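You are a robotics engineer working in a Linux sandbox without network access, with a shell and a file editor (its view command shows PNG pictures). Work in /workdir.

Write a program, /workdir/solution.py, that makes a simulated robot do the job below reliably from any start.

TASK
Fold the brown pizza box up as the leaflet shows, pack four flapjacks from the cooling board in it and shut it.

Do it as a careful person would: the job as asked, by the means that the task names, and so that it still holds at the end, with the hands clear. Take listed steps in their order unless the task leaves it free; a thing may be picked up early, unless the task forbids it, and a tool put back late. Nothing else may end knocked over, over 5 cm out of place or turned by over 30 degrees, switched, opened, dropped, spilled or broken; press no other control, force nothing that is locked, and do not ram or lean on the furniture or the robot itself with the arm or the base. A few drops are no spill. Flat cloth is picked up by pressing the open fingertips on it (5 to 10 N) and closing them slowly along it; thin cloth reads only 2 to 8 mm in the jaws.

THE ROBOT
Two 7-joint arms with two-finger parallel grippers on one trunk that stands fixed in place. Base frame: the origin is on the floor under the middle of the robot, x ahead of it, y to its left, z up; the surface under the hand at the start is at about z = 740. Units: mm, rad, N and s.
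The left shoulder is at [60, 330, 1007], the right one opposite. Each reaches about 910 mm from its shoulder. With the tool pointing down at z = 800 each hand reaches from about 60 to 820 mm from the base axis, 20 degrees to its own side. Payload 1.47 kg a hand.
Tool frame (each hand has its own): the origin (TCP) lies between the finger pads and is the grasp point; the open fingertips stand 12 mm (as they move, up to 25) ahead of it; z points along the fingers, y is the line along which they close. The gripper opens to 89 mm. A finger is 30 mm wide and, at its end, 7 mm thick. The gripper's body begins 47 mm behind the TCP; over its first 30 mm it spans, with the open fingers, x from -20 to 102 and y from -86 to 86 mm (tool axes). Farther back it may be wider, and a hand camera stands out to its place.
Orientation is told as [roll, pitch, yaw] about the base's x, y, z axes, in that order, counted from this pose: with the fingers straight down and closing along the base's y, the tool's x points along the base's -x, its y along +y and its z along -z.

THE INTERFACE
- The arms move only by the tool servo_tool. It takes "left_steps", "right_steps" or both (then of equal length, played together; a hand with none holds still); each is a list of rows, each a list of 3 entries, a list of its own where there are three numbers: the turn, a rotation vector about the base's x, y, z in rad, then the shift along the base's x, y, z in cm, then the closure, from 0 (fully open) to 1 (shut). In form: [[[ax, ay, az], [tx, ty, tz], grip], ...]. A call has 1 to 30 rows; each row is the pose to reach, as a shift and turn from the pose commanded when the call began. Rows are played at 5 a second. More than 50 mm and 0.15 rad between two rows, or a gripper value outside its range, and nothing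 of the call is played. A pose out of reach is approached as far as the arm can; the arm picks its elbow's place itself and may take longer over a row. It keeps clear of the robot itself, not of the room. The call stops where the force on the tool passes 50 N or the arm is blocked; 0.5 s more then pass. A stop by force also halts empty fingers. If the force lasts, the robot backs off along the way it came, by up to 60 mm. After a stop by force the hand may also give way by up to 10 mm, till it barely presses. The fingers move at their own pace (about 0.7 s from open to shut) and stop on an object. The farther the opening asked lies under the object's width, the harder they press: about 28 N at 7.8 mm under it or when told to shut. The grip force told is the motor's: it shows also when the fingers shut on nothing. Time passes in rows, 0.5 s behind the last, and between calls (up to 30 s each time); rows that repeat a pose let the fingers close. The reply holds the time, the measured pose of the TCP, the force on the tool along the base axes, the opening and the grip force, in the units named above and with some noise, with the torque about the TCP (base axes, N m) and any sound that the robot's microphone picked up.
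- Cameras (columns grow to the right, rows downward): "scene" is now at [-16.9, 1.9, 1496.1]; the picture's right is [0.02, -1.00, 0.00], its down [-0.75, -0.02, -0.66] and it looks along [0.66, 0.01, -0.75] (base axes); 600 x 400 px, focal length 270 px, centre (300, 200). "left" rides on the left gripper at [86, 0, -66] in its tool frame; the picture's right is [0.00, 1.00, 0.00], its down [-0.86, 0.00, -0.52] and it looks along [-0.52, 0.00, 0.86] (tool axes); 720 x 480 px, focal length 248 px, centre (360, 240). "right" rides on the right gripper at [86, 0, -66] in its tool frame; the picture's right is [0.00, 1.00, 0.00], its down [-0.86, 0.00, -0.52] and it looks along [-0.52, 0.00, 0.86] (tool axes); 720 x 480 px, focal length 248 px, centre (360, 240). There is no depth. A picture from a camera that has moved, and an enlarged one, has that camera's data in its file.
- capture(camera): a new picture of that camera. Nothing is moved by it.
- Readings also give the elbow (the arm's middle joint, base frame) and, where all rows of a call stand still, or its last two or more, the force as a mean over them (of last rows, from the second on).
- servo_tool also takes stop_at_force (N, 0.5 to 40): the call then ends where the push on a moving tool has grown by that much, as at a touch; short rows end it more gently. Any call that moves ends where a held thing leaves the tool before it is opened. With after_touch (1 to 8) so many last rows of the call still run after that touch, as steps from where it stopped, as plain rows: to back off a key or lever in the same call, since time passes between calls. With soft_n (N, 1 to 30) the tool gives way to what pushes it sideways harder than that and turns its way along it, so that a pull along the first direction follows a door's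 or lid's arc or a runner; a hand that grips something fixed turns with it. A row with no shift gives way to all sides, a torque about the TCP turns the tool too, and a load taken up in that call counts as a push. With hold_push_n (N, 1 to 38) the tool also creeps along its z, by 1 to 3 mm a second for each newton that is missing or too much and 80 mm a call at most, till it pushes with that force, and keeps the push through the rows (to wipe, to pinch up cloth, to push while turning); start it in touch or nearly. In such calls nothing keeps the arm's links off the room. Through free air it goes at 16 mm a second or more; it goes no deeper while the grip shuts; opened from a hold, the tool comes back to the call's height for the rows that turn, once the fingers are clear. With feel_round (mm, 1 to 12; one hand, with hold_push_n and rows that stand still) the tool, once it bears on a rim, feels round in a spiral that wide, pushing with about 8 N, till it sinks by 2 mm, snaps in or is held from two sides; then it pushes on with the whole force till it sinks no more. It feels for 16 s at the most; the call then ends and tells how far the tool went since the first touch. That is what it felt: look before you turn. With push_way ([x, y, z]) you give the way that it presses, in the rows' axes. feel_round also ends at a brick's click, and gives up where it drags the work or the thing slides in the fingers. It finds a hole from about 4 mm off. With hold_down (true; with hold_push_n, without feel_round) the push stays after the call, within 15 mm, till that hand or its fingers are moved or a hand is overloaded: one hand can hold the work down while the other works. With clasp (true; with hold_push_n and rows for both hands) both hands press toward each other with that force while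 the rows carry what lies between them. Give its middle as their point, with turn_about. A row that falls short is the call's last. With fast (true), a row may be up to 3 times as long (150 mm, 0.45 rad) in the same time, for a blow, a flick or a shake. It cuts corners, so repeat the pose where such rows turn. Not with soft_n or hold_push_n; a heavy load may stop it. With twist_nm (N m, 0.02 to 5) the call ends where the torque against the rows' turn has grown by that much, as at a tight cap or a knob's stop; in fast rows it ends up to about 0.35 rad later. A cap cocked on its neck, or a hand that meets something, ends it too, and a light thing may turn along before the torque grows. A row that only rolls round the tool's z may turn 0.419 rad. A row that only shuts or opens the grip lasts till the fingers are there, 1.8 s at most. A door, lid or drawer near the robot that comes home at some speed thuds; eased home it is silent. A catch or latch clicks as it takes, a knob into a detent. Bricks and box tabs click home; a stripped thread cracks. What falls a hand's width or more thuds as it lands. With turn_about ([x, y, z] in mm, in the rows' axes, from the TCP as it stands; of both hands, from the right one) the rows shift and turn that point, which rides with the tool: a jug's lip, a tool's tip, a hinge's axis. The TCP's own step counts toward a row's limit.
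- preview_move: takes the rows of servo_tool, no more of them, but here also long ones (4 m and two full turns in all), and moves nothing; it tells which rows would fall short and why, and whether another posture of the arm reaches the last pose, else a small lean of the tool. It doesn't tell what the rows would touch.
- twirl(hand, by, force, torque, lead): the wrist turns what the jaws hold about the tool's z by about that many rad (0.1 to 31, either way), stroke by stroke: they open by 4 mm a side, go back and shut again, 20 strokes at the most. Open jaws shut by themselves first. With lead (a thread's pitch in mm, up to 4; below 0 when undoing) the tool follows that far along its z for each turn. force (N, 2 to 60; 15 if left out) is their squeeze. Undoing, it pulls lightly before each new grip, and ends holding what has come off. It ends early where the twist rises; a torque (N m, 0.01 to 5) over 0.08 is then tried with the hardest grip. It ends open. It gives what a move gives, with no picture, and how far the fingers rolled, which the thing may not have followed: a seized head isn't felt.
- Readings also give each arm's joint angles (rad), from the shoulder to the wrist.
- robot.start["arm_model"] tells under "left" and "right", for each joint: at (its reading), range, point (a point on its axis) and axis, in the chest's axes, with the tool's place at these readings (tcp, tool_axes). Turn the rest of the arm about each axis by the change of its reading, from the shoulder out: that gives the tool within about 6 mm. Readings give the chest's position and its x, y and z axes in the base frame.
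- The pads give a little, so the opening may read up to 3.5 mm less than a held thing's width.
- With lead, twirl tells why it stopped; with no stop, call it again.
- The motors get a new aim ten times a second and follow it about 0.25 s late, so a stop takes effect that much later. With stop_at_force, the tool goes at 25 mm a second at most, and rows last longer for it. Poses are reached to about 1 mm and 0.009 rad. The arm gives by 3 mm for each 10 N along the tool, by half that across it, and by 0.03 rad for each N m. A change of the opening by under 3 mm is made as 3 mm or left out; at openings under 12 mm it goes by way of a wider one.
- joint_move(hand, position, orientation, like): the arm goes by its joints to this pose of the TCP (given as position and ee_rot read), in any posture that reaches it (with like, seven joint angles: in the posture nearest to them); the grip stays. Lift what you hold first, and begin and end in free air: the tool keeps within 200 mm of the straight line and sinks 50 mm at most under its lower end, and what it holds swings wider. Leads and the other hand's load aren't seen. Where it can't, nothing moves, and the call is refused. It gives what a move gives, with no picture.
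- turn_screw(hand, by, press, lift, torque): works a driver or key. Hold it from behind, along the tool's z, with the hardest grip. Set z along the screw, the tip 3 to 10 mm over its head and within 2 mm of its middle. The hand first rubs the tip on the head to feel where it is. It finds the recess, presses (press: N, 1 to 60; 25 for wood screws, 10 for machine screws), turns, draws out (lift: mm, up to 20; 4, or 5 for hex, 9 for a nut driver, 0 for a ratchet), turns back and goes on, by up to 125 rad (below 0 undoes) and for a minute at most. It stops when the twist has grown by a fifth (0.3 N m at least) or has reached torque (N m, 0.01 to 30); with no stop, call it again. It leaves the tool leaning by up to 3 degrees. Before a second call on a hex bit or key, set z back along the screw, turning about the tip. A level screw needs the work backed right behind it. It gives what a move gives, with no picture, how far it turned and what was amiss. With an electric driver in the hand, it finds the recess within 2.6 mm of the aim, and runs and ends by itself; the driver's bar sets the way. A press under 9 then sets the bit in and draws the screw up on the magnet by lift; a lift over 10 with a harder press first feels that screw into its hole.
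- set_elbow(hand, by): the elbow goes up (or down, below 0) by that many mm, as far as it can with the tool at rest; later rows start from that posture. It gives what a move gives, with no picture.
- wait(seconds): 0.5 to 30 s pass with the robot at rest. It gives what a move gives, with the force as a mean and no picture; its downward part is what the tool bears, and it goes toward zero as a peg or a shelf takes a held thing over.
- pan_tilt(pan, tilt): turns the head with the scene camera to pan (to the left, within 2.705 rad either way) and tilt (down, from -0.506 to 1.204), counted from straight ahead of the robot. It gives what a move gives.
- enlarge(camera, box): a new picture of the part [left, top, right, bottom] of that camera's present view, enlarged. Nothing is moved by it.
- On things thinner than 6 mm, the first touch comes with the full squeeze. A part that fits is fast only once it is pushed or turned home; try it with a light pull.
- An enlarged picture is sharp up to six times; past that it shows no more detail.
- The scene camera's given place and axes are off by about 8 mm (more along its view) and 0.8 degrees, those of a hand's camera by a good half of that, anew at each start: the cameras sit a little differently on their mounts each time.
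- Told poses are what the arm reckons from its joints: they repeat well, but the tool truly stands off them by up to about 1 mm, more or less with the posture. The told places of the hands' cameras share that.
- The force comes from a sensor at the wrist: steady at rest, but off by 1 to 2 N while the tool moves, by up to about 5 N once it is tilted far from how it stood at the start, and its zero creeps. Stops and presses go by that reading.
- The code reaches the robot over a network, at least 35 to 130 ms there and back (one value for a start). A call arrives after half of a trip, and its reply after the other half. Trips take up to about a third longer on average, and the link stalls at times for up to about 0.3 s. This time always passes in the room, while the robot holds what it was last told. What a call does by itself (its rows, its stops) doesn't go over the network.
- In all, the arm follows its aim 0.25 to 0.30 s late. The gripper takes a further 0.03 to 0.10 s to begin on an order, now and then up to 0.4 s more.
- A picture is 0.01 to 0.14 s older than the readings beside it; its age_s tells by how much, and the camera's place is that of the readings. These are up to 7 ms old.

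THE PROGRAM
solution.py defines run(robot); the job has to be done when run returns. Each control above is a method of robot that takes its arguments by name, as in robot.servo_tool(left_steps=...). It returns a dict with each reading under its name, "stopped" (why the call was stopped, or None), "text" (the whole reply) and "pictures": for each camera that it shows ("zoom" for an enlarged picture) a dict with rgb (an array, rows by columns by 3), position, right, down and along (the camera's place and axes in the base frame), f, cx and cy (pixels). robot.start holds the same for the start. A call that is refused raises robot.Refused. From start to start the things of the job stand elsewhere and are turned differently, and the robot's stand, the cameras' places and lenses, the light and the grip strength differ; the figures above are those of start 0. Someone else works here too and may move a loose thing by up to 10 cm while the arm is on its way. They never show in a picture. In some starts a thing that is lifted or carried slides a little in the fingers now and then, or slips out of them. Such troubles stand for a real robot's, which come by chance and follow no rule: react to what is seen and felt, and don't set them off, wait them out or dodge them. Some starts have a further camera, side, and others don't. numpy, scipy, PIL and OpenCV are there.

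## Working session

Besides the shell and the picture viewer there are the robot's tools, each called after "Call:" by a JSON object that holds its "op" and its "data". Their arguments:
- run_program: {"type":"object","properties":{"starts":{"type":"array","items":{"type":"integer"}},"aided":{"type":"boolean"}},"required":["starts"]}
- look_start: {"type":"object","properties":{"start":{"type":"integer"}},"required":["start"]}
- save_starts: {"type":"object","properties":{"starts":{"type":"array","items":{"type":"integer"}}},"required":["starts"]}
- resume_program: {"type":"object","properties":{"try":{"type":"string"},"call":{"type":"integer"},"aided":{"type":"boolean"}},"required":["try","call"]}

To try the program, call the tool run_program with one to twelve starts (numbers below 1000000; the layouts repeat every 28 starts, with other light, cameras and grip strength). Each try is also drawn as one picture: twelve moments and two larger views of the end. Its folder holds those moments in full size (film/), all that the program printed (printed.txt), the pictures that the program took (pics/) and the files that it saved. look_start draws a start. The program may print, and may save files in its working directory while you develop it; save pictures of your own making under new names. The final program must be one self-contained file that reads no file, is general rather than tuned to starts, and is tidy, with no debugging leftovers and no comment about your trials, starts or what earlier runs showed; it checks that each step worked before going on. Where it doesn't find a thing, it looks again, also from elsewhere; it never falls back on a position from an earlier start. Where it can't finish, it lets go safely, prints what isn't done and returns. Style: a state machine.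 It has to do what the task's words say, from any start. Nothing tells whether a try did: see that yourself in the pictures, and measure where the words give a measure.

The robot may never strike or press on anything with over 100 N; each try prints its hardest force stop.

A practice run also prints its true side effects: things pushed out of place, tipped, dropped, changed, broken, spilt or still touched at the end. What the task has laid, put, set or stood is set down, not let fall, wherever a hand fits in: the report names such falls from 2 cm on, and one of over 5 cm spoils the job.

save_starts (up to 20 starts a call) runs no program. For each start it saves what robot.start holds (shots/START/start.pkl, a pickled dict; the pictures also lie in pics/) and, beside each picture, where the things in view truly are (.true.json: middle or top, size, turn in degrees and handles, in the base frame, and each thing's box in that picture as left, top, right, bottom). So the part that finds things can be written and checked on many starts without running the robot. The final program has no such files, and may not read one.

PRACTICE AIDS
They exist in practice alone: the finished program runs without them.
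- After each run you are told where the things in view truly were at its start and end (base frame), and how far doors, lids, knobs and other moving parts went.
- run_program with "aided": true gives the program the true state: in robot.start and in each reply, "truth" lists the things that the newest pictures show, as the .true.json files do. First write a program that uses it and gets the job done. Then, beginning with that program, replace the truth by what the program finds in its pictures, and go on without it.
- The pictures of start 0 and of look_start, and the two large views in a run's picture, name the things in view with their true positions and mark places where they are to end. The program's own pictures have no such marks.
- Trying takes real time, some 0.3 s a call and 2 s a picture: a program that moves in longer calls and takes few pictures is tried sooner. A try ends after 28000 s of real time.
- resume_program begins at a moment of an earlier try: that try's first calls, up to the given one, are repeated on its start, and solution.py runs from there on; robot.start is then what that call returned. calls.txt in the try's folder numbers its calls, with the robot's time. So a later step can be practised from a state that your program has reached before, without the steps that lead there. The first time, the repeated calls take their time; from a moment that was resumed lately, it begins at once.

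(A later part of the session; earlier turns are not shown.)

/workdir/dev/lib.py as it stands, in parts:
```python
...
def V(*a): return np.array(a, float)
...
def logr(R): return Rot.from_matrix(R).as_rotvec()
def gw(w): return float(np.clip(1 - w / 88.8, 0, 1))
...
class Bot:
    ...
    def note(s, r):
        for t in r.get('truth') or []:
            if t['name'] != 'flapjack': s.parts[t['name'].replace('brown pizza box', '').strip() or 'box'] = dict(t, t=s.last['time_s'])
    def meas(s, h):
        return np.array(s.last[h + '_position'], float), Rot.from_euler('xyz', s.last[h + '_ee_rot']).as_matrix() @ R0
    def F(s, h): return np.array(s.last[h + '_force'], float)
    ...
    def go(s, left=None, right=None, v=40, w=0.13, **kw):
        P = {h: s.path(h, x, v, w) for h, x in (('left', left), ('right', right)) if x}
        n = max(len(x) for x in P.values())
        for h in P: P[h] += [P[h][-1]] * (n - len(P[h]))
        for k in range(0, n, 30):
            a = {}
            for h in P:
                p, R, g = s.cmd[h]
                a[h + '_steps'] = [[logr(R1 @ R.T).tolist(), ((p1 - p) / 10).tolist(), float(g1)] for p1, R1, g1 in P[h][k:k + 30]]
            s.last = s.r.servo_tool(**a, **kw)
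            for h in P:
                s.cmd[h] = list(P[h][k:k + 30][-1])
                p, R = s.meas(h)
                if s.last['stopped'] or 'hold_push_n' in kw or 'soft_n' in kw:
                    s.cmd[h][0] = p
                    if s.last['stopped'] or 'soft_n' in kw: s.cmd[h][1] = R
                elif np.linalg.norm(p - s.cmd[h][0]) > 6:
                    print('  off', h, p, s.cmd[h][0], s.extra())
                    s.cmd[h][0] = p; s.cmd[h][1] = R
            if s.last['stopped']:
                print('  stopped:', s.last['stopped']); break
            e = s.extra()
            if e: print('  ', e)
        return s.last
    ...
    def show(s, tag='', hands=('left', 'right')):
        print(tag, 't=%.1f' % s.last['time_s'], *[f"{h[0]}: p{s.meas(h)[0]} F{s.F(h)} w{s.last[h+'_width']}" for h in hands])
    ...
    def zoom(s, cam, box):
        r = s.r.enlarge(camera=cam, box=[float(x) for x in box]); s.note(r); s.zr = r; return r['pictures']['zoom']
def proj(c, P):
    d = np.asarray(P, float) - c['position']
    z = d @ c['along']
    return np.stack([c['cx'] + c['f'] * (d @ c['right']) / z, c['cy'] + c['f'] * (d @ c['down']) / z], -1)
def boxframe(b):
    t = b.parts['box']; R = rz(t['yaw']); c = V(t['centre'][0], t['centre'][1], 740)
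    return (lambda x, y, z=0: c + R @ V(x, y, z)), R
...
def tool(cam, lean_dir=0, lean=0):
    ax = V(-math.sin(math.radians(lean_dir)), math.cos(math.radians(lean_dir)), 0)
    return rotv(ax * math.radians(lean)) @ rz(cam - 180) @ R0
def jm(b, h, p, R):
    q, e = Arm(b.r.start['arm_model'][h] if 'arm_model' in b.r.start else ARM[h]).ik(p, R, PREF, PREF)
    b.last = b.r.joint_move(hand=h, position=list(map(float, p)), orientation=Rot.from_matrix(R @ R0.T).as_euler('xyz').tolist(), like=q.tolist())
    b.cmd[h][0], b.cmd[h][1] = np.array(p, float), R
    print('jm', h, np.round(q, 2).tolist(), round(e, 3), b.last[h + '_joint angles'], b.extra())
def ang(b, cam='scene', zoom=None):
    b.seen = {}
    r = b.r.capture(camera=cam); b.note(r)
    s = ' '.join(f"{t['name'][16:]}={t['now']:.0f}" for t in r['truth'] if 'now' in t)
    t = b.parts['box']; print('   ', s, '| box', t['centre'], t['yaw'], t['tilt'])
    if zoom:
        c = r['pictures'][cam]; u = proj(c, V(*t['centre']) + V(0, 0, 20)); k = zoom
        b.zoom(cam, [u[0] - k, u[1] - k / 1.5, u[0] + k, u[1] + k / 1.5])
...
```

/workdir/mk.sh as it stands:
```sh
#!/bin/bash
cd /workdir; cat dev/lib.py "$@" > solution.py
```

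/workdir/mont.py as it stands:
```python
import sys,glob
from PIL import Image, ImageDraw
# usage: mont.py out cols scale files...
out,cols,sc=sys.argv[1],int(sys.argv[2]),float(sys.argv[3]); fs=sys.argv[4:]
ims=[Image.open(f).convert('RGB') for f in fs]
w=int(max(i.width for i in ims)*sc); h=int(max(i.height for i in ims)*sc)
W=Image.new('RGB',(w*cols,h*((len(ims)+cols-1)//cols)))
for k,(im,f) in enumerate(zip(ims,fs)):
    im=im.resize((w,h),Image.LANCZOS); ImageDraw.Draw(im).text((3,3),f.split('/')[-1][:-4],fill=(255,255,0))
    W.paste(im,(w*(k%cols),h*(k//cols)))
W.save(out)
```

Call:
{"op": "run_program", "data": {"starts": [2], "aided": true}}

```text
start 2: the program ran to its end; ended at 87 s after 46 calls; force stops 0; side effects: bake box is still touched; picture: runs/006_start2/film.png
truly, at the start (base frame, mm): brown pizza box middle [482.0, -66.0, 741.0], turned -179.0 degrees; flapjack middle [516.0, 267.0, 759.0], turned 104.0 degrees; brown pizza box inside top [482.0, -67.0, 743.0], turned -179.0 degrees; flapjack middle [596.0, 254.0, 759.0], turned 94.0 degrees; flapjack middle [443.0, 232.0, 759.0], turned 97.0 degrees; flapjack middle [669.0, 289.0, 759.0], turned 101.0 degrees; brown pizza box back wall middle [483.0, -166.0, 741.0], turned to -0.0 degrees (shut 90.0, open 0.0); brown pizza box right side middle [376.0, -67.0, 741.0], turned to -0.0 degrees (shut 90.0, open 0.0); brown pizza box right back ear middle [377.0, -167.0, 741.0], turned to 0.0 degrees (shut 90.0, open 0.0); brown pizza box front wall middle [481.0, 35.0, 741.0], turned to -0.0 degrees (shut 90.0, open 0.0); brown pizza box left side middle [587.0, -65.0, 741.0], turned to -0.0 degrees (shut 90.0, open 0.0); brown pizza box left back ear middle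 [588.0, -165.0, 741.0], turned to 0.0 degrees (shut 90.0, open 0.0); brown pizza box right front ear middle [375.0, 36.0, 741.0], turned to -0.0 degrees (shut 90.0, open 0.0); brown pizza box lid middle [484.0, -262.0, 741.0], turned to 0.0 degrees (shut 90.0, open 0.0); brown pizza box wall top middle [481.0, 63.0, 741.0], turned to -0.0 degrees (shut 90.0, open 0.0); brown pizza box right lid wing middle [388.0, -266.0, 741.0], turned to 0.0 degrees (shut 90.0, open 0.0)
truly, at the end (base frame, mm): brown pizza box middle [485.0, -67.0, 742.0], turned -179.0 degrees; flapjack middle [516.0, 267.0, 759.0], turned 104.0 degrees; brown pizza box inside top [485.0, -69.0, 743.0], turned -179.0 degrees; flapjack middle [596.0, 254.0, 759.0], turned 94.0 degrees; flapjack middle [443.0, 232.0, 759.0], turned 97.0 degrees; flapjack middle [669.0, 289.0, 759.0], turned 101.0 degrees; brown pizza box front wall middle [483.0, 33.0, 742.0], turned to 0.3 degrees (shut 90.0, open 0.0); brown pizza box right side middle [379.0, -69.0, 742.0], turned to 0.9 degrees (shut 90.0, open 0.0); brown pizza box wall top middle [482.0, 61.0, 742.0], turned to -0.0 degrees (shut 90.0, open 0.0); brown pizza box right back ear middle [381.0, -169.0, 742.0], turned to 0.0 degrees (shut 90.0, open 0.0); brown pizza box inner wall middle [482.0, 88.0, 742.0], turned to -0.0 degrees (shut 90.0, open 0.0); brown pizza box right front ear middle [377.0, 33.0, 742.0], turned to 0.3 degrees (shut 90.0, open 0.0); brown pizza box left front ear middle [588.0, 37.0, 742.0], turned to 0.4 degrees (shut 90.0, open 0.0); brown pizza box left side middle [590.0, -66.0, 742.0], turned to 0.3 degrees (shut 90.0, open 0.0); brown pizza box back wall middle [486.0, -168.0, 742.0], turned to -0.1 degrees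 (shut 90.0, open 0.0); brown pizza box right lid wing middle [393.0, -268.0, 741.0], turned to 0.0 degrees (shut 90.0, open 0.0)
truly, parts that move: brown pizza box back wall turns from 90 (shut) to 0 (open) degrees: -0 at the start, -0.3 to -0 on the way, -0.1 at the end; brown pizza box right side turns from 90 (shut) to 0 (open) degrees: -0 at the start, -0 to 2.5 on the way, 0.9 at the end; brown pizza box right back ear turns from 90 (shut) to 0 (open) degrees: 0 at the start, 0 to 0 on the way, 0 at the end; brown pizza box front wall turns from 90 (shut) to 0 (open) degrees: -0 at the start, -0 to 0.3 on the way, 0.3 at the end; brown pizza box left side turns from 90 (shut) to 0 (open) degrees: -0 at the start, -0 to 0.3 on the way, 0.3 at the end; brown pizza box left back ear turns from 90 (shut) to 0 (open) degrees: 0 at the start, 0 to 0 on the way, 0 at the end; brown pizza box right front ear turns from 90 (shut) to 0 (open) degrees: -0 at the start, -0 to 0.3 on the way, 0.3 at the end; brown pizza box lid turns from 90 (shut) to 0 (open) degrees: 0 at the start, 0 to 0 on the way, 0 at the end
t ear=0 left side=0 back wall=-0 right lid wing=0 | box [484.0, -67.0, 742.0] -179.0 0
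100 t=33.9 l: p[481.   -4.  771.4] F[-0.5  0.6  1.1] w0.0 r: p[382.3 -98.4 794.1] F[-0.4  0.3  0. ] w0.0
    front wall=0 right side=1 wall top=-0 right back ear=0 inner wall=-0 right front ear=0 left front ear=0 left side=0 back wall=-0 right lid wing=0 | box [484.0, -67.0, 742.0] -179.0 0
88.5 t=35.5 l: p[481.   -4.  771.4] F[-0.4  0.4  0.9] w0.0 r: p[393.8 -98.1 794. ] F[-0.2  0.1  0. ] w0.0
    front wall=0 right side=1 wall top=-0 right back ear=0 inner wall=-0 right front ear=0 left front ear=0 back wall=-0 left side=0 right lid wing=0 | box [484.0, -67.0, 742.0] -179.0 0
88.5 t=38.3 l: p[481.   -3.9 771.5] F[-0.7  1.   1.9] w0.0 r: p[347.9 -99.3 793.8] F[0.  0.3 0.2] w0.0
    front wall=0 right side=1 wall top=-0 right back ear=0 inner wall=-0 right front ear=0 left front ear=0 left side=0 back wall=-0 right lid wing=0 | box [484.0, -67.0, 742.0] -179.0 0
    front wall=0 right side=1 wall top=-0 right back ear=0 inner wall=-0 right front ear=0 left front ear=0 left side=0 back wall=-0 right lid wing=0 | box [484.0, -67.0, 742.0] -179.0 0
75 t=53.8 l: p[480.9  -4.  771.4] F[-0.2  0.5  1.4] w0.0 r: p[407.4 -97.8 794.6] F[-0.2  0.3 -0.1] w0.0
    front wall=0 right side=1 wall top=-0 right back ear=0 inner wall=-0 right front ear=0 back wall=-0 left front ear=0 left side=0 right lid wing=0 | box [484.0, -67.0, 742.0] -179.0 0
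75 t=57.0 l: p[481.   -4.  771.5] F[-0.3  0.4  1.5] w0.0 r: p[347.5 -98.9 794.2] F[-0.3  0.   0.2] w0.0
    front wall=0 right side=1 wall top=-0 right back ear=0 inner wall=-0 right front ear=0 left front ear=0 left side=0 back wall=-0 right lid wing=0 | box [484.0, -67.0, 742.0] -179.0 0
60 t=62.8 l: p[480.9  -4.  771.4] F[-0.4  0.5  1.5] w0.0 r: p[422.4 -97.7 794.2] F[-0.3  0.3  0. ] w0.0
    front wall=0 wall top=-0 right side=1 inner wall=-0 right back ear=0 back wall=-0 right front ear=0 left front ear=0 left side=0 right lid wing=0 | box [484.0, -67.0, 742.0] -179.0 0
60 t=66.6 l: p[481.   -4.  771.5] F[-0.3  0.2  1.1] w0.0 r: p[347.8 -98.6 794.3] F[ 0.1  0.2 -0.1] w0.0
    front wall=0 right side=1 wall top=-0 right back ear=0 inner wall=-0 right front ear=0 left front ear=0 left side=0 back wall=-0 right lid wing=0 | box [485.0, -67.0, 742.0] -179.0 0
    front wall=0 right side=1 wall top=-0 right back ear=0 inner wall=-0 right front ear=0 left front ear=0 left side=0 back wall=-0 right lid wing=0 | box [485.0, -67.0, 742.0] -179.0 0
```

```bash
cd /workdir; head -30 runs/006_start2/printed.txt | cut -c1-200; ls runs/006_start2/pics/*zoom.png; P=runs/006_start2/pics; python3 mont.py pics/m.png 2 1 $(ls $P/*zoom.png | head -2)
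```

```text
jm left [-1.57, 1.06, 1.86, 2.39, -0.62, 1.01, 2.28] 0.0 [-1.581, 1.016, 1.859, 2.391, -0.576, 0.984, 2.246] 
jm right [-0.54, -0.26, 0.81, 2.27, 0.21, 1.06, 1.7] 0.0 [-0.506, -0.251, 0.78, 2.278, 0.201, 1.051, 1.712] 
  stopped: stopped in row 6 (left hand): the force on the tool changed by as much as was asked; the commanded pose now lies on the row's line, as far along as the tool got
left touch t=16.1 l: p[480.9  -3.8 771.5] F[0.  0.2 0.7] w0.0 r: p[340.6 -98.6 772.4] F[-0.3  0.   0. ] w0.0
left press t=17.4 l: p[480.9  -3.9 771.1] F[-2.7  3.8 10.3] w0.0 r: p[340.5 -98.6 772.5] F[-0.2  0.   0. ] w0.0
right touch t=19.4 l: p[480.9  -4.  771.1] F[-2.6  3.8 10.3] w0.0 r: p[340.5 -98.5 759.7] F[-0.2  0.1  0.1] w0.0
 t=20.3 l: p[480.9  -4.  771.1] F[-2.4  3.6 10. ] w0.0 r: p[340.5 -98.6 759.8] F[-0.2  0.4  0.1] w0.0
  stopped: stopped in row 8 (right hand): the force on the tool changed by as much as was asked; the commanded pose now lies on the row's line, as far along as the tool got
edge t=22.4 l: p[481.1  -3.9 771.4] F[0.4 0.5 1.4] w0.0 r: p[346.3 -98.3 760.4] F[-0.3  0.1 -0.2] w0.0
x0 136.24304496064656 z0 -4.7999999999999545
    right side=-0 front wall=0 wall top=-0 right back ear=0 inner wall=-0 right front ear=0 left front ear=0 left side=0 back wall=-0 right lid wing=0 | box [482.0, -66.0, 741.0] -179.0 0
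0 t=23.4 l: p[481.1  -3.9 771.4] F[0.3 0.5 0.9] w0.0 r: p[346.6 -98.4 760.2] F[-1.1 -0.1  0.5] w0.0
    right side=-0 front wall=0 wall top=-0 right back ear=0 inner wall=-0 right front ear=0 left front ear=0 left side=0 back wall=-0 right lid wing=0 | box [483.0, -66.0, 742.0] -179.0 0
5 t=24.8 l: p[481.   -4.  771.6] F[0.2 0.5 1.7] w0.0 r: p[347.3 -98.1 763.8] F[-0.3  0.4 -0.9] w0.0
    right side=2 front wall=0 wall top=-0 right back ear=0 inner wall=-0 right front ear=0 left front ear=0 left side=0 back wall=-0 right lid wing=0 | box [483.0, -66.0, 742.0] -179.0 0
10 t=26.1 l: p[481.   -3.8 771.4] F[-0.4  1.2  1.2] w0.0 r: p[347.5 -98.4 768.4] F[ 0.   0.1 -0.3] w0.0
    front wall=0 right side=1 wall top=-0 right back ear=0 inner wall=-0 right front ear=0 left front ear=0 left side=0 back wall=-0 right lid wing=0 | box [484.0, -66.0, 742.0] -179.0 0
20 t=27.9 l: p[481.   -3.9 771.5] F[-0.3  0.7  1.1] w0.0 r: p[349.9 -98.7 777.4] F[-0.3  0.2 -0.1] w0.0
    front wall=0 right side=1 wall top=-0 right back ear=0 inner wall=-0 right front ear=0 left front ear=0 left side=0 back wall=-0 right lid wing=0 | box [484.0, -66.0, 742.0] -179.0 0
40 t=30.2 l: p[480.9  -4.  771.4] F[-0.8  0.4  0.7] w0.0 r: p[358.8 -98.2 790.6] F[-0.2  0.2 -0.4] w0.0
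    front wall=0 right side=1 wall top=-0 right back ear=0 inner wall=-0 right front ear=0 left front ear=0 left side=0 back wall=-0 right lid wing=0 | box [484.0, -67.0, 742.0] -179.0 0
60 t=32.4 l: p[480.9  -4.  771.4] F[-0.4  0.5  1. ] w0.0 r: p[371.4 -98.6 790.3] F[-0.6  0.2  0. ] w0.0
    front wall=0 right side=1 wall top=-0 right back ear=0 inner wall=-0 right front ear=0 left front ear=0 left side=0 back wall=-0 right lid wing=0 | box [484.0, -67.0, 742.0] -179.0 0
100 t=33.9 l: p[481.   -4.  771.4] F[-0.5  0.6  1.1] w0.0 r: p[382.3 -98.4 794.1] F[-0.4  0.3  0. ] w0.0
    front wall=0 right side=1 wall top=-0 right back ear=0 inner wall=-0 right front ear=0 left front ear=0 left side=0 back wall=-0 right lid wing=0 | box [484.0, -67.0, 742.0] -179.0 0
88.5 t=35.5 l: p[481.   -4.  771.4] F[-0.4  0.4  0.9] w0.0 r: p[393.8 -98.1 794. ] F[-0.2  0.1  0. ] w0.0
    front wall=0 right side=1 wall top=-0 right back ear=0 inner wall=-0 right front ear=0 left front ear=0 back wall=-0 left side=0 right lid wing=0 | box [484.0, -67.0, 742.0] -179.0 0
88.5 t=38.3 l: p[481.   -3.9 771.5] F[-0.7  1.   1.9] w0.0 r: p[347.9 -99.3 793.8] F[0.  0.3 0.2] w0.0
    front wall=0 right side=1 wall top=-0 right back ear=0 inner wall=-0 right front ear=0 left front ear=0 left side=0 back wall=-0 right lid wing=0 | box [484.0, -67.0, 742.0] -179.0 0
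    front wall=0 right side=1 wall top=-0 right back ear=0 inner wall=-0 right front ear=0 left front ear=0 left side=0 back wall=-0 right lid wing=0 | box [484.0, -67.0, 742.0] -179.0 0
runs/006_start2/pics/014_zoom.png
runs/006_start2/pics/029_zoom.png
runs/006_start2/pics/032_zoom.png
runs/006_start2/pics/035_zoom.png
runs/006_start2/pics/041_zoom.png
runs/006_start2/pics/047_zoom.png
runs/006_start2/pics/053_zoom.png
```

View /workdir/pics/m.png

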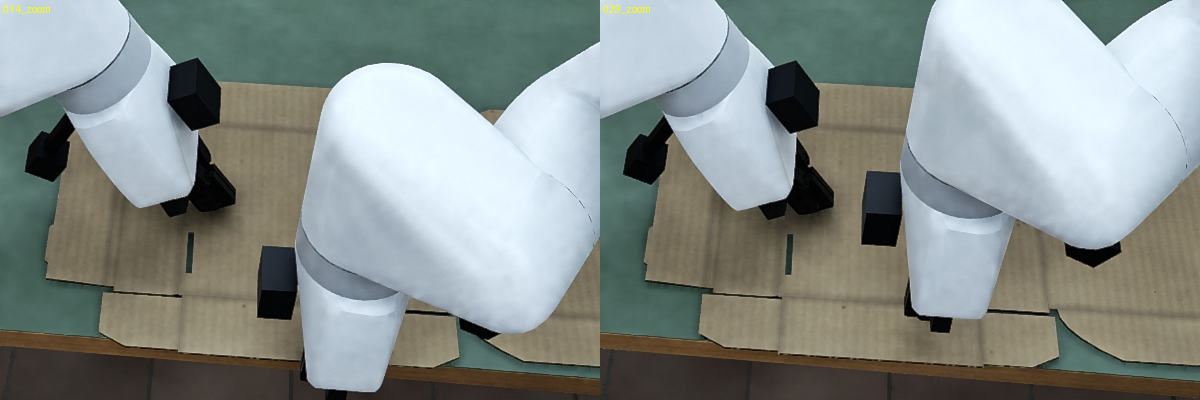

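```bash
cd /workdir; cat > dev/e2.py <<'E'
def run(robot):
    b = Bot(robot)
    B, RB = boxframe(b)
    Rr = RB @ tool(90); Rl = RB @ tool(-90, -90, 30)
    jm(b, 'left', V(500, 100, 950), Rl)
    jm(b, 'right', V(500, -250, 950), Rr)
    tip = lambda p, R: p - R @ V(0, 0, 24.5)
    b.go(left=[(tip(B(0, -50, 60), Rl), Rl, 1), (tip(B(0, -50, 16), Rl), Rl, 1)], right=[(tip(B(142, 30, 60), Rr), Rr, 1), (tip(B(142, 30, 8), Rr), Rr, 1)])
    b.go(left=[(tip(B(0, -50, 0), Rl), Rl, 1)], v=2, stop_at_force=4); b.show('left touch')
    b.go(left=[(None,)] * 8, hold_push_n=20, hold_down=True, push_way=[0, 0, -1]); b.show('left press')
    b.go(right=[(tip(B(142, 30, -5), Rr), Rr, 1)], v=2, stop_at_force=3); b.show('right touch')
    z0 = b.meas('right')[0][2] - 24.5 - 740
    b.go(right=[(tip(B(142, 30, z0 + 0.7), Rr),)]); b.show()
    b.go(right=[(tip(B(130, 30, z0 + 0.7), Rr),)], v=1, stop_at_force=3); b.show('edge')
    x0 = (RB.T @ (b.meas('right')[0] - B(0, 0, 0)))[0]; print('x0', x0, 'z0', z0)
    def a():
        r = robot.capture(camera='scene'); b.note(r); t = b.parts['box']
        print('      ', {k: b.parts[k]['now'] for k in ('right side', 'right front ear') if k in b.parts}, t['centre'], t['yaw'], t['tilt'])
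    for th in (0, 5, 10, 20, 40, 60):
        t = math.radians(th)
        b.go(right=[(tip(B(x0 - 1.2 - 48.5 * (1 - math.cos(t)), 30, z0 + 0.7 + min(30, 48.5 * math.sin(t))), Rr),)], v=2); b.show(str(th))
        a()
    for x in (100, 90):
        b.go(right=[(tip(B(x, 30, 30), Rr),)], v=3); b.show(str(x)); a()
    b.go(right=[(tip(B(135, 30, 30), Rr),)], v=5); b.show(str(x)); a()
    b.last = robot.wait(seconds=10); ang(b, zoom=70)
    for x in (75, 60):
        b.go(right=[(tip(B(x, 30, 30), Rr),)], v=3); b.show(str(x)); ang(b, zoom=70)
        b.go(right=[(tip(B(135, 30, 30), Rr),)], v=5); b.show(str(x)); a()
    b.last = robot.wait(seconds=20); ang(b, zoom=70)
E
./mk.sh dev/e2.py
```

```text
(no output)
```

Call:
{"op": "run_program", "data": {"starts": [15], "aided": true}}

```text
start 15: the program ran to its end; ended at 86 s after 42 calls; force stops 0; side effects: bake box is still touched; picture: runs/007_start15/film.png
truly, at the start (base frame, mm): brown pizza box middle [583.0, -182.0, 741.0], turned 177.0 degrees; flapjack middle [599.0, 164.0, 759.0], turned 126.0 degrees; brown pizza box inside top [583.0, -184.0, 743.0], turned 177.0 degrees; flapjack middle [733.0, 242.0, 759.0], turned 123.0 degrees; flapjack middle [545.0, 105.0, 759.0], turned 119.0 degrees; flapjack middle [678.0, 182.0, 759.0], turned 116.0 degrees; cooling board middle [639.0, 174.0, 745.0], turned 120.0 degrees; brown pizza box right side middle [477.0, -177.0, 741.0], turned to -0.0 degrees (shut 90.0, open 0.0); brown pizza box right back ear middle [473.0, -277.0, 741.0], turned to 0.0 degrees (shut 90.0, open 0.0); brown pizza box right front ear middle [483.0, -75.0, 741.0], turned to -0.0 degrees (shut 90.0, open 0.0); brown pizza box back wall middle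 [578.0, -283.0, 741.0], turned to -0.0 degrees (shut 90.0, open 0.0); brown pizza box inner wall middle [591.0, -28.0, 741.0], turned to 0.0 degrees (shut 90.0, open 0.0); brown pizza box right lid wing middle [478.0, -377.0, 741.0], turned to 0.0 degrees (shut 90.0, open 0.0); brown pizza box front wall middle [588.0, -82.0, 741.0], turned to -0.0 degrees (shut 90.0, open 0.0); brown pizza box wall top middle [589.0, -54.0, 741.0], turned to -0.0 degrees (shut 90.0, open 0.0); brown pizza box lid middle [573.0, -379.0, 741.0], turned to 0.0 degrees (shut 90.0, open 0.0)
truly, at the end (base frame, mm): brown pizza box middle [586.0, -185.0, 741.0], turned 177.0 degrees; flapjack middle [599.0, 164.0, 759.0], turned 126.0 degrees; brown pizza box inside top [585.0, -187.0, 743.0], turned 177.0 degrees; flapjack middle [733.0, 242.0, 759.0], turned 123.0 degrees; flapjack middle [545.0, 105.0, 759.0], turned 119.0 degrees; flapjack middle [678.0, 182.0, 759.0], turned 116.0 degrees; brown pizza box front wall middle [591.0, -84.0, 742.0], turned to 0.0 degrees (shut 90.0, open 0.0); brown pizza box right side middle [480.0, -179.0, 741.0], turned to 0.0 degrees (shut 90.0, open 0.0); brown pizza box wall top middle [592.0, -57.0, 742.0], turned to -0.0 degrees (shut 90.0, open 0.0); brown pizza box right back ear middle [475.0, -279.0, 742.0], turned to 0.0 degrees (shut 90.0, open 0.0); brown pizza box inner wall middle [594.0, -30.0, 742.0], turned to -0.0 degrees (shut 90.0, open 0.0); brown pizza box left front ear middle [696.0, -88.0, 742.0], turned to 0.0 degrees (shut 90.0, open 0.0); brown pizza box right front ear middle [486.0, -77.0, 742.0], turned to 0.0 degrees (shut 90.0, open 0.0); brown pizza box left side middle [691.0, -191.0, 742.0], turned to 0.0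 degrees (shut 90.0, open 0.0); brown pizza box back wall middle [580.0, -286.0, 741.0], turned to -0.0 degrees (shut 90.0, open 0.0); brown pizza box right lid wing middle [480.0, -379.0, 742.0], turned to 0.0 degrees (shut 90.0, open 0.0)
truly, parts that move: brown pizza box right side turns from 90 (shut) to 0 (open) degrees: -0 at the start, -0 to -0 on the way, 0 at the end; brown pizza box right back ear turns from 90 (shut) to 0 (open) degrees: 0 at the start, 0 to 0 on the way, 0 at the end; brown pizza box right front ear turns from 90 (shut) to 0 (open) degrees: -0 at the start, -0 to -0 on the way, 0 at the end; brown pizza box back wall turns from 90 (shut) to 0 (open) degrees: -0 at the start, -0 to -0 on the way, -0 at the end; brown pizza box inner wall turns from 90 (shut) to 0 (open) degrees: 0 at the start, 0 to 0 on the way, -0 at the end; brown pizza box right lid wing turns from 90 (shut) to 0 (open) degrees: 0 at the start, 0 to 0 on the way, 0 at the end; brown pizza box front wall turns from 90 (shut) to 0 (open) degrees: -0 at the start, -0 to -0 on the way, 0 at the end; brown pizza box wall top turns from 90 (shut) to 0 (open) degrees: -0 at the start, -0 to -0 on the way, -0 at the end
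l: p[ 588.1 -121.4  769.6] F[-5.1  5.  19.5] w0.0 r: p[ 451.2 -205.1  779.9] F[-0.3 -0.2  0.1] w0.0
       {'right side': -0.0, 'right front ear': 0.0} [585.0, -184.0, 741.0] 177.0 0
40 t=30.4 l: p[ 588.2 -121.5  769.6] F[-5.1  5.  19.9] w0.0 r: p[ 459.4 -205.4  793.5] F[-0.5 -0.1 -0.1] w0.0
       {'right side': -0.0, 'right front ear': 0.0} [585.0, -184.0, 741.0] 177.0 0
60 t=32.4 l: p[ 588.2 -121.5  769.6] F[-5.   4.8 19.9] w0.0 r: p[ 472.3 -206.6  793.2] F[-0.1 -0.1 -0.3] w0.0
       {'right side': -0.0, 'right front ear': 0.0} [585.0, -184.0, 741.0] 177.0 0
100 t=33.7 l: p[ 588.2 -121.5  769.6] F[-4.8  4.8 20. ] w0.0 r: p[ 480.6 -206.4  792.7] F[-0.1 -0.1  0.1] w0.0
       {'right side': -0.0, 'right front ear': 0.0} [585.0, -184.0, 741.0] 177.0 0
90 t=35.1 l: p[ 588.3 -121.6  769.6] F[-4.9  4.7 19.7] w0.0 r: p[ 490.3 -206.7  793.2] F[-0.3  0.1 -0.1] w0.0
       {'right side': -0.0, 'right front ear': 0.0} [585.0, -184.0, 741.0] 177.0 0
90 t=37.5 l: p[ 588.3 -121.6  769.6] F[-4.7  4.5 19.3] w0.0 r: p[ 445.5 -205.1  792.9] F[-0.5 -0.3 -0.1] w0.0
       {'right side': 0.0, 'right front ear': 0.0} [585.0, -184.0, 741.0] 177.0 0
    front wall=0 right side=0 wall top=-0 right back ear=0 inner wall=-0 left front ear=0 right front ear=0 left side=0 back wall=-0 right lid wing=0 | box [585.0, -184.0, 741.0] 177.0 0
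75 t=52.8 l: p[ 588.6 -121.8  769.3] F[-3.8  3.6 19.1] w0.0 r: p[ 506.4 -208.2  792.8] F[-0.2 -0.2  0. ] w0.0
    front wall=0 right side=0 wall top=-0 right back ear=0 inner wall=-0 left front ear=0 right front ear=0 back wall=-0 left side=0 right lid wing=0 | box [585.0, -185.0, 741.0] 177.0 0
75 t=55.9 l: p[ 588.7 -121.9  769.4] F[-4.3  4.6 20.1] w0.0 r: p[ 445.7 -204.7  793.1] F[-0.5  0.2  0. ] w0.0
       {'right side': 0.0, 'right front ear': 0.0} [585.0, -185.0, 741.0] 177.0 0
60 t=61.5 l: p[ 588.8 -121.9  769.3] F[-3.7  3.6 19.2] w0.0 r: p[ 520.2 -208.5  792.3] F[-0.5 -0.1 -0.2] w0.0
    front wall=0 wall top=-0 right side=0 inner wall=-0 right back ear=0 back wall=-0 left front ear=0 right front ear=0 left side=0 right lid wing=0 | box [585.0, -185.0, 741.0] 177.0 0
60 t=65.2 l: p[ 588.8 -122.   769.3] F[-3.5  3.4 19.2] w0.0 r: p[ 445.5 -205.   792.7] F[-0.4  0.1 -0.2] w0.0
       {'right side': 0.0, 'right front ear': 0.0} [585.0, -185.0, 741.0] 177.0 0
    front wall=0 right side=0 wall top=-0 right back ear=0 inner wall=-0 left front ear=0 right front ear=0 left side=0 back wall=-0 right lid wing=0 | box [586.0, -185.0, 741.0] 177.0 0
```

```bash
cd /workdir; cat > last.sh <<'E'
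#!/bin/bash
ls -d /workdir/runs/* | tail -${1:-1} | head -1
E
chmod +x last.sh; R=$(./last.sh); cut -c1-170 $R/printed.txt;  python3 mont.py pics/m.png 2 1 $R/pics/*zoom.png
```

```text
jm left [-1.14, 0.8, 1.64, 2.16, -0.42, 0.85, 2.2] 0.0 [-1.152, 0.75, 1.63, 2.169, -0.354, 0.831, 2.149] 
jm right [-0.74, -0.09, 0.9, 2.15, 0.08, 1.05, 1.74] 0.0 [-0.747, -0.086, 0.909, 2.149, 0.073, 1.052, 1.742] 
  stopped: stopped in row 7 (left hand): the force on the tool changed by as much as was asked; the commanded pose now lies on the row's line, as far along as the tool go
left touch t=15.7 l: p[ 586.7 -120.   769.9] F[-0.1  0.1  0.7] w0.0 r: p[ 439.5 -204.3  772.9] F[-0.2  0.   0.2] w0.0
left press t=17.9 l: p[ 587.9 -121.2  769.6] F[-5.8  6.  20.2] w0.0 r: p[ 439.2 -204.1  773.2] F[ 0.  -0.2 -0.3] w0.0
  stopped: stopped in row 7 (right hand): the force on the tool changed by as much as was asked; the commanded pose now lies on the row's line, as far along as the tool g
right touch t=19.9 l: p[ 588.  -121.3  769.6] F[-5.7  5.8 20.2] w0.0 r: p[ 438.8 -204.2  764.2] F[-0.4 -0.2 -0.1] w0.0
 t=20.7 l: p[ 588.  -121.3  769.6] F[-5.5  5.7 20.2] w0.0 r: p[ 439.6 -204.1  764.5] F[-0.3  0.  -0.2] w0.0
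  stopped: stopped in row 10 (right hand): the force on the tool changed by as much as was asked; the commanded pose now lies on the row's line, as far along as the tool 
edge t=23.3 l: p[ 588.  -121.3  769.6] F[-5.4  5.5 20. ] w0.0 r: p[ 448.1 -204.9  766.2] F[ 0.2 -0.5  3.4] w0.0
x0 133.51663084042858 z0 -0.2999999999999545
0 t=24.1 l: p[ 588.  -121.3  769.6] F[-5.3  5.1 19.7] w0.0 r: p[ 448.1 -204.8  765.8] F[-2.4 -1.2  6.6] w0.0
       {'right side': -0.0, 'right front ear': 0.0} [585.0, -184.0, 741.0] 177.0 0
5 t=25.3 l: p[ 588.1 -121.4  769.6] F[-5.   5.1 20. ] w0.0 r: p[ 449.  -205.9  767.2] F[-0.2 -0.4  0.1] w0.0
       {'right side': -0.0, 'right front ear': 0.0} [585.0, -184.0, 741.0] 177.0 0
10 t=26.5 l: p[ 588.1 -121.4  769.6] F[-5.3  5.3 20.2] w0.0 r: p[ 449.  -204.7  771.4] F[ 0.  -0.1  0. ] w0.0
       {'right side': -0.0, 'right front ear': 0.0} [585.0, -184.0, 741.0] 177.0 0
20 t=28.2 l: p[ 588.1 -121.4  769.6] F[-5.1  5.  19.5] w0.0 r: p[ 451.2 -205.1  779.9] F[-0.3 -0.2  0.1] w0.0
       {'right side': -0.0, 'right front ear': 0.0} [585.0, -184.0, 741.0] 177.0 0
40 t=30.4 l: p[ 588.2 -121.5  769.6] F[-5.1  5.  19.9] w0.0 r: p[ 459.4 -205.4  793.5] F[-0.5 -0.1 -0.1] w0.0
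       {'right side': -0.0, 'right front ear': 0.0} [585.0, -184.0, 741.0] 177.0 0
60 t=32.4 l: p[ 588.2 -121.5  769.6] F[-5.   4.8 19.9] w0.0 r: p[ 472.3 -206.6  793.2] F[-0.1 -0.1 -0.3] w0.0
       {'right side': -0.0, 'right front ear': 0.0} [585.0, -184.0, 741.0] 177.0 0
100 t=33.7 l: p[ 588.2 -121.5  769.6] F[-4.8  4.8 20. ] w0.0 r: p[ 480.6 -206.4  792.7] F[-0.1 -0.1  0.1] w0.0
       {'right side': -0.0, 'right front ear': 0.0} [585.0, -184.0, 741.0] 177.0 0
90 t=35.1 l: p[ 588.3 -121.6  769.6] F[-4.9  4.7 19.7] w0.0 r: p[ 490.3 -206.7  793.2] F[-0.3  0.1 -0.1] w0.0
       {'right side': -0.0, 'right front ear': 0.0} [585.0, -184.0, 741.0] 177.0 0
90 t=37.5 l: p[ 588.3 -121.6  769.6] F[-4.7  4.5 19.3] w0.0 r: p[ 445.5 -205.1  792.9] F[-0.5 -0.3 -0.1] w0.0
       {'right side': 0.0, 'right front ear': 0.0} [585.0, -184.0, 741.0] 177.0 0
    front wall=0 right side=0 wall top=-0 right back ear=0 inner wall=-0 left front ear=0 right front ear=0 left side=0 back wall=-0 right lid wing=0 | box [585.0, -184.0
75 t=52.8 l: p[ 588.6 -121.8  769.3] F[-3.8  3.6 19.1] w0.0 r: p[ 506.4 -208.2  792.8] F[-0.2 -0.2  0. ] w0.0
    front wall=0 right side=0 wall top=-0 right back ear=0 inner wall=-0 left front ear=0 right front ear=0 back wall=-0 left side=0 right lid wing=0 | box [585.0, -185.0
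75 t=55.9 l: p[ 588.7 -121.9  769.4] F[-4.3  4.6 20.1] w0.0 r: p[ 445.7 -204.7  793.1] F[-0.5  0.2  0. ] w0.0
       {'right side': 0.0, 'right front ear': 0.0} [585.0, -185.0, 741.0] 177.0 0
60 t=61.5 l: p[ 588.8 -121.9  769.3] F[-3.7  3.6 19.2] w0.0 r: p[ 520.2 -208.5  792.3] F[-0.5 -0.1 -0.2] w0.0
    front wall=0 wall top=-0 right side=0 inner wall=-0 right back ear=0 back wall=-0 left front ear=0 right front ear=0 left side=0 right lid wing=0 | box [585.0, -185.0
60 t=65.2 l: p[ 588.8 -122.   769.3] F[-3.5  3.4 19.2] w0.0 r: p[ 445.5 -205.   792.7] F[-0.4  0.1 -0.2] w0.0
       {'right side': 0.0, 'right front ear': 0.0} [585.0, -185.0, 741.0] 177.0 0
    front wall=0 right side=0 wall top=-0 right back ear=0 inner wall=-0 left front ear=0 right front ear=0 left side=0 back wall=-0 right lid wing=0 | box [586.0, -185.0
```

```bash
cd /workdir; cat >> dev/lib.py <<'E'
import builtins
_LOG = open('log.txt', 'w')
def print(*a): builtins.print(*a, file=_LOG, flush=True)
def reach(w):
    return float(np.interp(w, [0, 18, 44.8, 70, 88.8], [24.5, 25.0, 23.4, 18.7, 12.4]))
def fing(p, R, w, side):
    """TCP that puts the inner tip edge of finger side (+-1 along tool y) at p."""
    return p - R @ V(0, side * w / 2, reach(w))
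def angs(b, keys, cam='scene', zoom=None):
    r = b.r.capture(camera=cam); b.note(r); t = b.parts['box']
    seen = {x['name'][16:]: x['now'] for x in r['truth'] if 'now' in x}
    print('      ', {k: seen.get(k) for k in keys} if keys else seen, t['centre'], t['yaw'], t['tilt'])
    if zoom:
        c = r['pictures'][cam]; u = proj(c, V(*t['centre']) + V(0, 0, 20)); k = zoom
        b.zoom(cam, [u[0] - k, u[1] - k / 1.5, u[0] + k, u[1] + k / 1.5])
E
sed -i "s/print('  stopped:', s.last\['stopped'\])/print('  stopped:', s.last['stopped'][11:70])/" dev/lib.py
cat > dev/e2.py <<'E'
def run(robot):
    b = Bot(robot)
    B, RB = boxframe(b)
    Rr = RB @ tool(90, 0, 8); Rl = RB @ tool(-90, -90, 20)
    jm(b, 'left', V(500, 100, 950), Rl)
    jm(b, 'right', V(500, -250, 950), Rr)
    tip = lambda p, R: p - R @ V(0, 0, 24.5)
    W = 50
    sd = np.sign((RB.T @ Rr)[0, 1])
    f = lambda x, z: fing(B(x, 35, z), Rr, W, sd)
    b.go(left=[(tip(B(0, -55, 60), Rl), Rl, 1), (tip(B(0, -55, 12), Rl), Rl, 1)], right=[(f(136, 60), Rr, gw(W)), (f(136, 8), Rr, gw(W))])
    b.go(left=[(tip(B(0, -55, 0), Rl), Rl, 1)], v=2, stop_at_force=4); b.show('left touch')
    b.go(left=[(None,)] * 8, hold_push_n=20, hold_down=True, push_way=[0, 0, -1]); b.show('left press')
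    b.go(right=[(f(136, -5),)], v=2, stop_at_force=3); b.show('right touch')
    z0 = b.meas('right')[0][2] - f(0, 0)[2]
    b.go(right=[(f(136, z0 + 0.5),)]); b.show('', ['right'])
    b.go(right=[(f(120, z0 + 0.5),)], v=1, stop_at_force=3); b.show('edge')
    x0 = (RB.T @ (b.meas('right')[0] - f(0, 0)))[0]; print('x0', x0, 'z0', z0)
    K = ('right side', 'right front ear')
    for th in (0, 5, 10, 20, 40, 60):
        t = math.radians(th)
        b.go(right=[(f(x0 - 1.2 - 48.5 * (1 - math.cos(t)), z0 + 0.5 + min(28, 48.5 * math.sin(t))),)], v=2); b.show(str(th), ['right'])
        angs(b, K)
    for x in (92, 83):
        b.go(right=[(f(x, 28),)], v=3); b.show(str(x), ['right']); angs(b, K)
    b.go(right=[(f(110, 28),)], v=5); b.show('back', ['right']); angs(b, K)
    b.last = robot.wait(seconds=10); angs(b, K, zoom=70)
    for x in (70, 55):
        b.go(right=[(f(x, 28),)], v=3); b.show(str(x), ['right']); angs(b, K, zoom=70)
        b.go(right=[(f(105, 28),)], v=5); b.show('back', ['right']); angs(b, K)
    b.last = robot.wait(seconds=20); angs(b, K, zoom=70)
E
./mk.sh dev/e2.py
```

```text
(no output)
```

Call:
{"op": "run_program", "data": {"starts": [15], "aided": true}}

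```text
start 15: the program ran to its end; ended at 81 s after 42 calls; force stops 0; side effects: bake box is still touched; picture: runs/008_start15/film.png
truly, at the start (base frame, mm): brown pizza box middle [583.0, -182.0, 741.0], turned 177.0 degrees; flapjack middle [599.0, 164.0, 759.0], turned 126.0 degrees; brown pizza box inside top [583.0, -184.0, 743.0], turned 177.0 degrees; flapjack middle [733.0, 242.0, 759.0], turned 123.0 degrees; flapjack middle [545.0, 105.0, 759.0], turned 119.0 degrees; flapjack middle [678.0, 182.0, 759.0], turned 116.0 degrees; cooling board middle [639.0, 174.0, 745.0], turned 120.0 degrees; brown pizza box right side middle [477.0, -177.0, 741.0], turned to -0.0 degrees (shut 90.0, open 0.0); brown pizza box right back ear middle [473.0, -277.0, 741.0], turned to 0.0 degrees (shut 90.0, open 0.0); brown pizza box right front ear middle [483.0, -75.0, 741.0], turned to -0.0 degrees (shut 90.0, open 0.0); brown pizza box back wall middle [578.0, -283.0, 741.0], turned to -0.0 degrees (shut 90.0, open 0.0); brown pizza box inner wall middle [591.0, -28.0, 741.0], turned to 0.0 degrees (shut 90.0, open 0.0); brown pizza box right lid wing middle [478.0, -377.0, 741.0], turned to 0.0 degrees (shut 90.0, open 0.0); brown pizza box front wall middle [588.0, -82.0, 741.0], turned to -0.0 degrees (shut 90.0, open 0.0); brown pizza box wall top middle [589.0, -54.0, 741.0], turned to -0.0 degrees (shut 90.0, open 0.0); brown pizza box lid middle [573.0, -379.0, 741.0], turned to 0.0 degrees (shut 90.0, open 0.0)
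truly, at the end (base frame, mm): brown pizza box middle [586.0, -185.0, 741.0], turned 177.0 degrees; flapjack middle [599.0, 164.0, 759.0], turned 126.0 degrees; brown pizza box inside top [586.0, -187.0, 743.0], turned 177.0 degrees; flapjack middle [733.0, 242.0, 759.0], turned 123.0 degrees; flapjack middle [545.0, 105.0, 759.0], turned 119.0 degrees; flapjack middle [678.0, 182.0, 759.0], turned 116.0 degrees; brown pizza box front wall middle [591.0, -85.0, 742.0], turned to 0.0 degrees (shut 90.0, open 0.0); brown pizza box right side middle [481.0, -180.0, 741.0], turned to 0.0 degrees (shut 90.0, open 0.0); brown pizza box wall top middle [593.0, -57.0, 742.0], turned to -0.0 degrees (shut 90.0, open 0.0); brown pizza box right back ear middle [476.0, -280.0, 742.0], turned to 0.0 degrees (shut 90.0, open 0.0); brown pizza box inner wall middle [594.0, -30.0, 742.0], turned to -0.0 degrees (shut 90.0, open 0.0); brown pizza box left front ear middle [697.0, -89.0, 742.0], turned to 0.0 degrees (shut 90.0, open 0.0); brown pizza box right front ear middle [486.0, -78.0, 742.0], turned to 0.0 degrees (shut 90.0, open 0.0); brown pizza box back wall middle [581.0, -286.0, 741.0], turned to -0.0 degrees (shut 90.0, open 0.0); brown pizza box left side middle [692.0, -191.0, 742.0], turned to 0.0 degrees (shut 90.0, open 0.0); brown pizza box right lid wing middle [481.0, -380.0, 742.0], turned to 0.0 degrees (shut 90.0, open 0.0)
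truly, parts that move: brown pizza box right side turns from 90 (shut) to 0 (open) degrees: -0 at the start, -0 to -0 on the way, 0 at the end; brown pizza box right back ear turns from 90 (shut) to 0 (open) degrees: 0 at the start, 0 to 0 on the way, 0 at the end; brown pizza box right front ear turns from 90 (shut) to 0 (open) degrees: -0 at the start, -0 to -0 on the way, 0 at the end; brown pizza box back wall turns from 90 (shut) to 0 (open) degrees: -0 at the start, -0 to -0 on the way, -0 at the end; brown pizza box inner wall turns from 90 (shut) to 0 (open) degrees: 0 at the start, 0 to 0 on the way, -0 at the end; brown pizza box right lid wing turns from 90 (shut) to 0 (open) degrees: 0 at the start, 0 to 0 on the way, 0 at the end; brown pizza box front wall turns from 90 (shut) to 0 (open) degrees: -0 at the start, -0 to -0 on the way, 0 at the end; brown pizza box wall top turns from 90 (shut) to 0 (open) degrees: -0 at the start, -0 to -0 on the way, -0 at the end
```

```bash
cd /workdir; R=$(./last.sh); ls $R; cut -c1-170 $R/log.txt;  python3 mont.py pics/m.png 2 1 $R/pics/*zoom.png
```

```text
calls.txt
film
film.png
log.txt
pics
printed.txt
solution.py
jm left [-1.06, 0.71, 1.63, 2.09, -0.49, 0.97, 2.29] 0.0 [-1.066, 0.679, 1.62, 2.096, -0.45, 0.956, 2.267] 
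jm right [-0.64, -0.21, 0.8, 2.29, 0.16, 0.87, 1.69] 0.0 [-0.592, -0.201, 0.754, 2.286, 0.145, 0.876, 1.7] 
  stopped: row 6 (left hand): the force on the tool changed by as much
left touch t=15.7 l: p[ 586.4 -118.7  769.3] F[0.3 0.1 0.5] w0.0 r: p[ 466.8 -210.7  774. ] F[ 0.2  0.1 -0.1] w49.9
left press t=17.8 l: p[ 587.8 -120.2  769.1] F[-6.4  6.2 21.4] w0.0 r: p[ 466.5 -210.6  774.3] F[-0.2  0.3 -0.1] w49.9
  stopped: row 6 (right hand): the force on the tool changed by as muc
right touch t=19.6 l: p[ 587.9 -120.3  769.1] F[-6.3  6.  21.2] w0.0 r: p[ 466.2 -210.3  766.8] F[0.  0.1 0.1] w49.9
 t=20.4 r: p[ 467.  -211.4  767.1] F[-0.1  0.1 -0.2] w49.9
  stopped: row 11 (right hand): the force on the tool changed by as mu
edge t=23.3 l: p[ 588.8 -120.8  768.9] F[-5.   5.1 20.6] w0.0 r: p[ 475.1 -211.5  766.6] F[-0.2 -0.2  0. ] w49.9
x0 127.8432430638882 z0 1.10880250871719
0 t=24.0 r: p[ 476.8 -210.9  768.2] F[-0.7  0.2  1.4] w49.9
       {'right side': -0.0, 'right front ear': 0.0} [585.0, -185.0, 741.0] 177.0 0
5 t=25.3 r: p[ 477.1 -211.7  771.4] F[-0.3  0.   0.3] w49.9
       {'right side': -0.0, 'right front ear': 0.0} [585.0, -185.0, 741.0] 177.0 0
10 t=26.5 r: p[ 477.1 -211.2  775.7] F[-0.4  0.1 -0.1] w49.9
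       {'right side': -0.0, 'right front ear': 0.0} [585.0, -185.0, 741.0] 177.0 0
20 t=28.1 r: p[ 480.  -211.7  784.4] F[-0.5 -0.1  0.2] w49.9
       {'right side': -0.0, 'right front ear': 0.0} [585.0, -185.0, 741.0] 177.0 0
40 t=30.4 r: p[ 488.  -212.   795.1] F[-0.2  0.  -0.1] w49.9
       {'right side': -0.0, 'right front ear': 0.0} [585.0, -185.0, 741.0] 177.0 0
60 t=32.4 r: p[ 500.7 -213.   796. ] F[-0.1 -0.2 -0.1] w49.9
       {'right side': -0.0, 'right front ear': 0.0} [586.0, -185.0, 741.0] 177.0 0
92 t=33.9 r: p[ 511.5 -213.7  794.1] F[-0.2  0.   0.3] w49.9
       {'right side': 0.0, 'right front ear': 0.0} [586.0, -185.0, 741.0] 177.0 0
83 t=35.1 r: p[ 520.2 -213.9  793.4] F[-0.5  0.1 -0.1] w49.9
       {'right side': 0.0, 'right front ear': 0.0} [586.0, -185.0, 741.0] 177.0 0
back t=36.9 r: p[ 493.3 -212.3  793.9] F[ 0.1  0.  -0.4] w49.9
       {'right side': 0.0, 'right front ear': 0.0} [586.0, -185.0, 741.0] 177.0 0
       {'right side': 0.0, 'right front ear': 0.0} [586.0, -185.0, 741.0] 177.0 0
70 t=51.0 r: p[ 533.3 -214.6  794.1] F[-0.1  0.3  0.1] w49.9
       {'right side': 0.0, 'right front ear': 0.0} [586.0, -185.0, 741.0] 177.0 0
back t=53.1 r: p[ 497.7 -213.3  793.7] F[-0.1  0.1 -0.2] w49.9
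       {'right side': 0.0, 'right front ear': 0.0} [586.0, -185.0, 741.0] 177.0 0
55 t=57.1 r: p[ 547.9 -215.5  793.7] F[-0.3  0.  -0.2] w49.9
       {'right side': 0.0, 'right front ear': 0.0} [586.0, -185.0, 741.0] 177.0 0
back t=59.8 r: p[ 498.3 -212.8  793.8] F[-0.1 -0.2  0.3] w49.9
       {'right side': 0.0, 'right front ear': 0.0} [586.0, -185.0, 741.0] 177.0 0
       {'right side': 0.0, 'right front ear': 0.0} [586.0, -185.0, 741.0] 177.0 0
```

```bash
cd /workdir; cat > dev/e2.py <<'E'
def run(robot):
    b = Bot(robot)
    B, RB = boxframe(b)
    Rr = RB @ tool(90, 0, 4); Rl = RB @ tool(-90, -90, 20)
    jm(b, 'left', V(500, 100, 950), Rl)
    jm(b, 'right', V(500, -250, 950), Rr)
    tip = lambda p, R: p - R @ V(0, 0, 24.5)
    W = 70
    sd = np.sign((RB.T @ Rr)[0, 1])
    f = lambda x, z: fing(B(x, 35, z), Rr, W, sd)
    b.go(left=[(tip(B(0, -55, 60), Rl), Rl, 1), (tip(B(0, -55, 12), Rl), Rl, 1)], right=[(f(136, 60), Rr, gw(W)), (f(136, 8), Rr, gw(W))])
    b.go(left=[(tip(B(0, -55, 0), Rl), Rl, 1)], v=2, stop_at_force=4); b.show('left touch')
    b.go(left=[(None,)] * 8, hold_push_n=25, hold_down=True, push_way=[0, 0, -1]); b.show('left press')
    b.go(right=[(f(134, -5),)], v=2, stop_at_force=3); b.show('right touch')
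    z0 = b.meas('right')[0][2] - f(0, 0)[2]
    def sh(t):
        print(t, RB.T @ (b.meas('right')[0] - f(0, 0)), 'F', RB.T @ b.F('right'), 'L', RB.T @ b.F('left'), np.round(logr(b.meas('right')[1] @ Rr.T) * 57.3, 1))
    K = ('right side', 'right front ear')
    for x in (134, 131, 129, 128, 127, 126, 125):
        b.go(right=[(f(x, z0 - 1),)], v=1); sh(x)
    angs(b, K)
    x0 = 125
    for th in (3, 6, 10, 20, 40, 60):
        t = math.radians(th)
        b.go(right=[(f(x0 - 48.5 * (1 - math.cos(t)), z0 - 1 + min(28, 48.5 * math.sin(t))),)], v=2); sh(th)
        angs(b, K)
    for x in (92, 83):
        b.go(right=[(f(x, 28),)], v=3); sh(x); angs(b, K)
    b.go(right=[(f(110, 28),)], v=5); sh('back'); angs(b, K)
    b.last = robot.wait(seconds=10); angs(b, K, zoom=70)
    for x in (70, 55):
        b.go(right=[(f(x, 28),)], v=3); sh(x); angs(b, K, zoom=70)
        b.go(right=[(f(105, 28),)], v=5); sh('back'); angs(b, K)
    b.last = robot.wait(seconds=20); angs(b, K, zoom=70)
E
./mk.sh dev/e2.py
```

```text
(no output)
```

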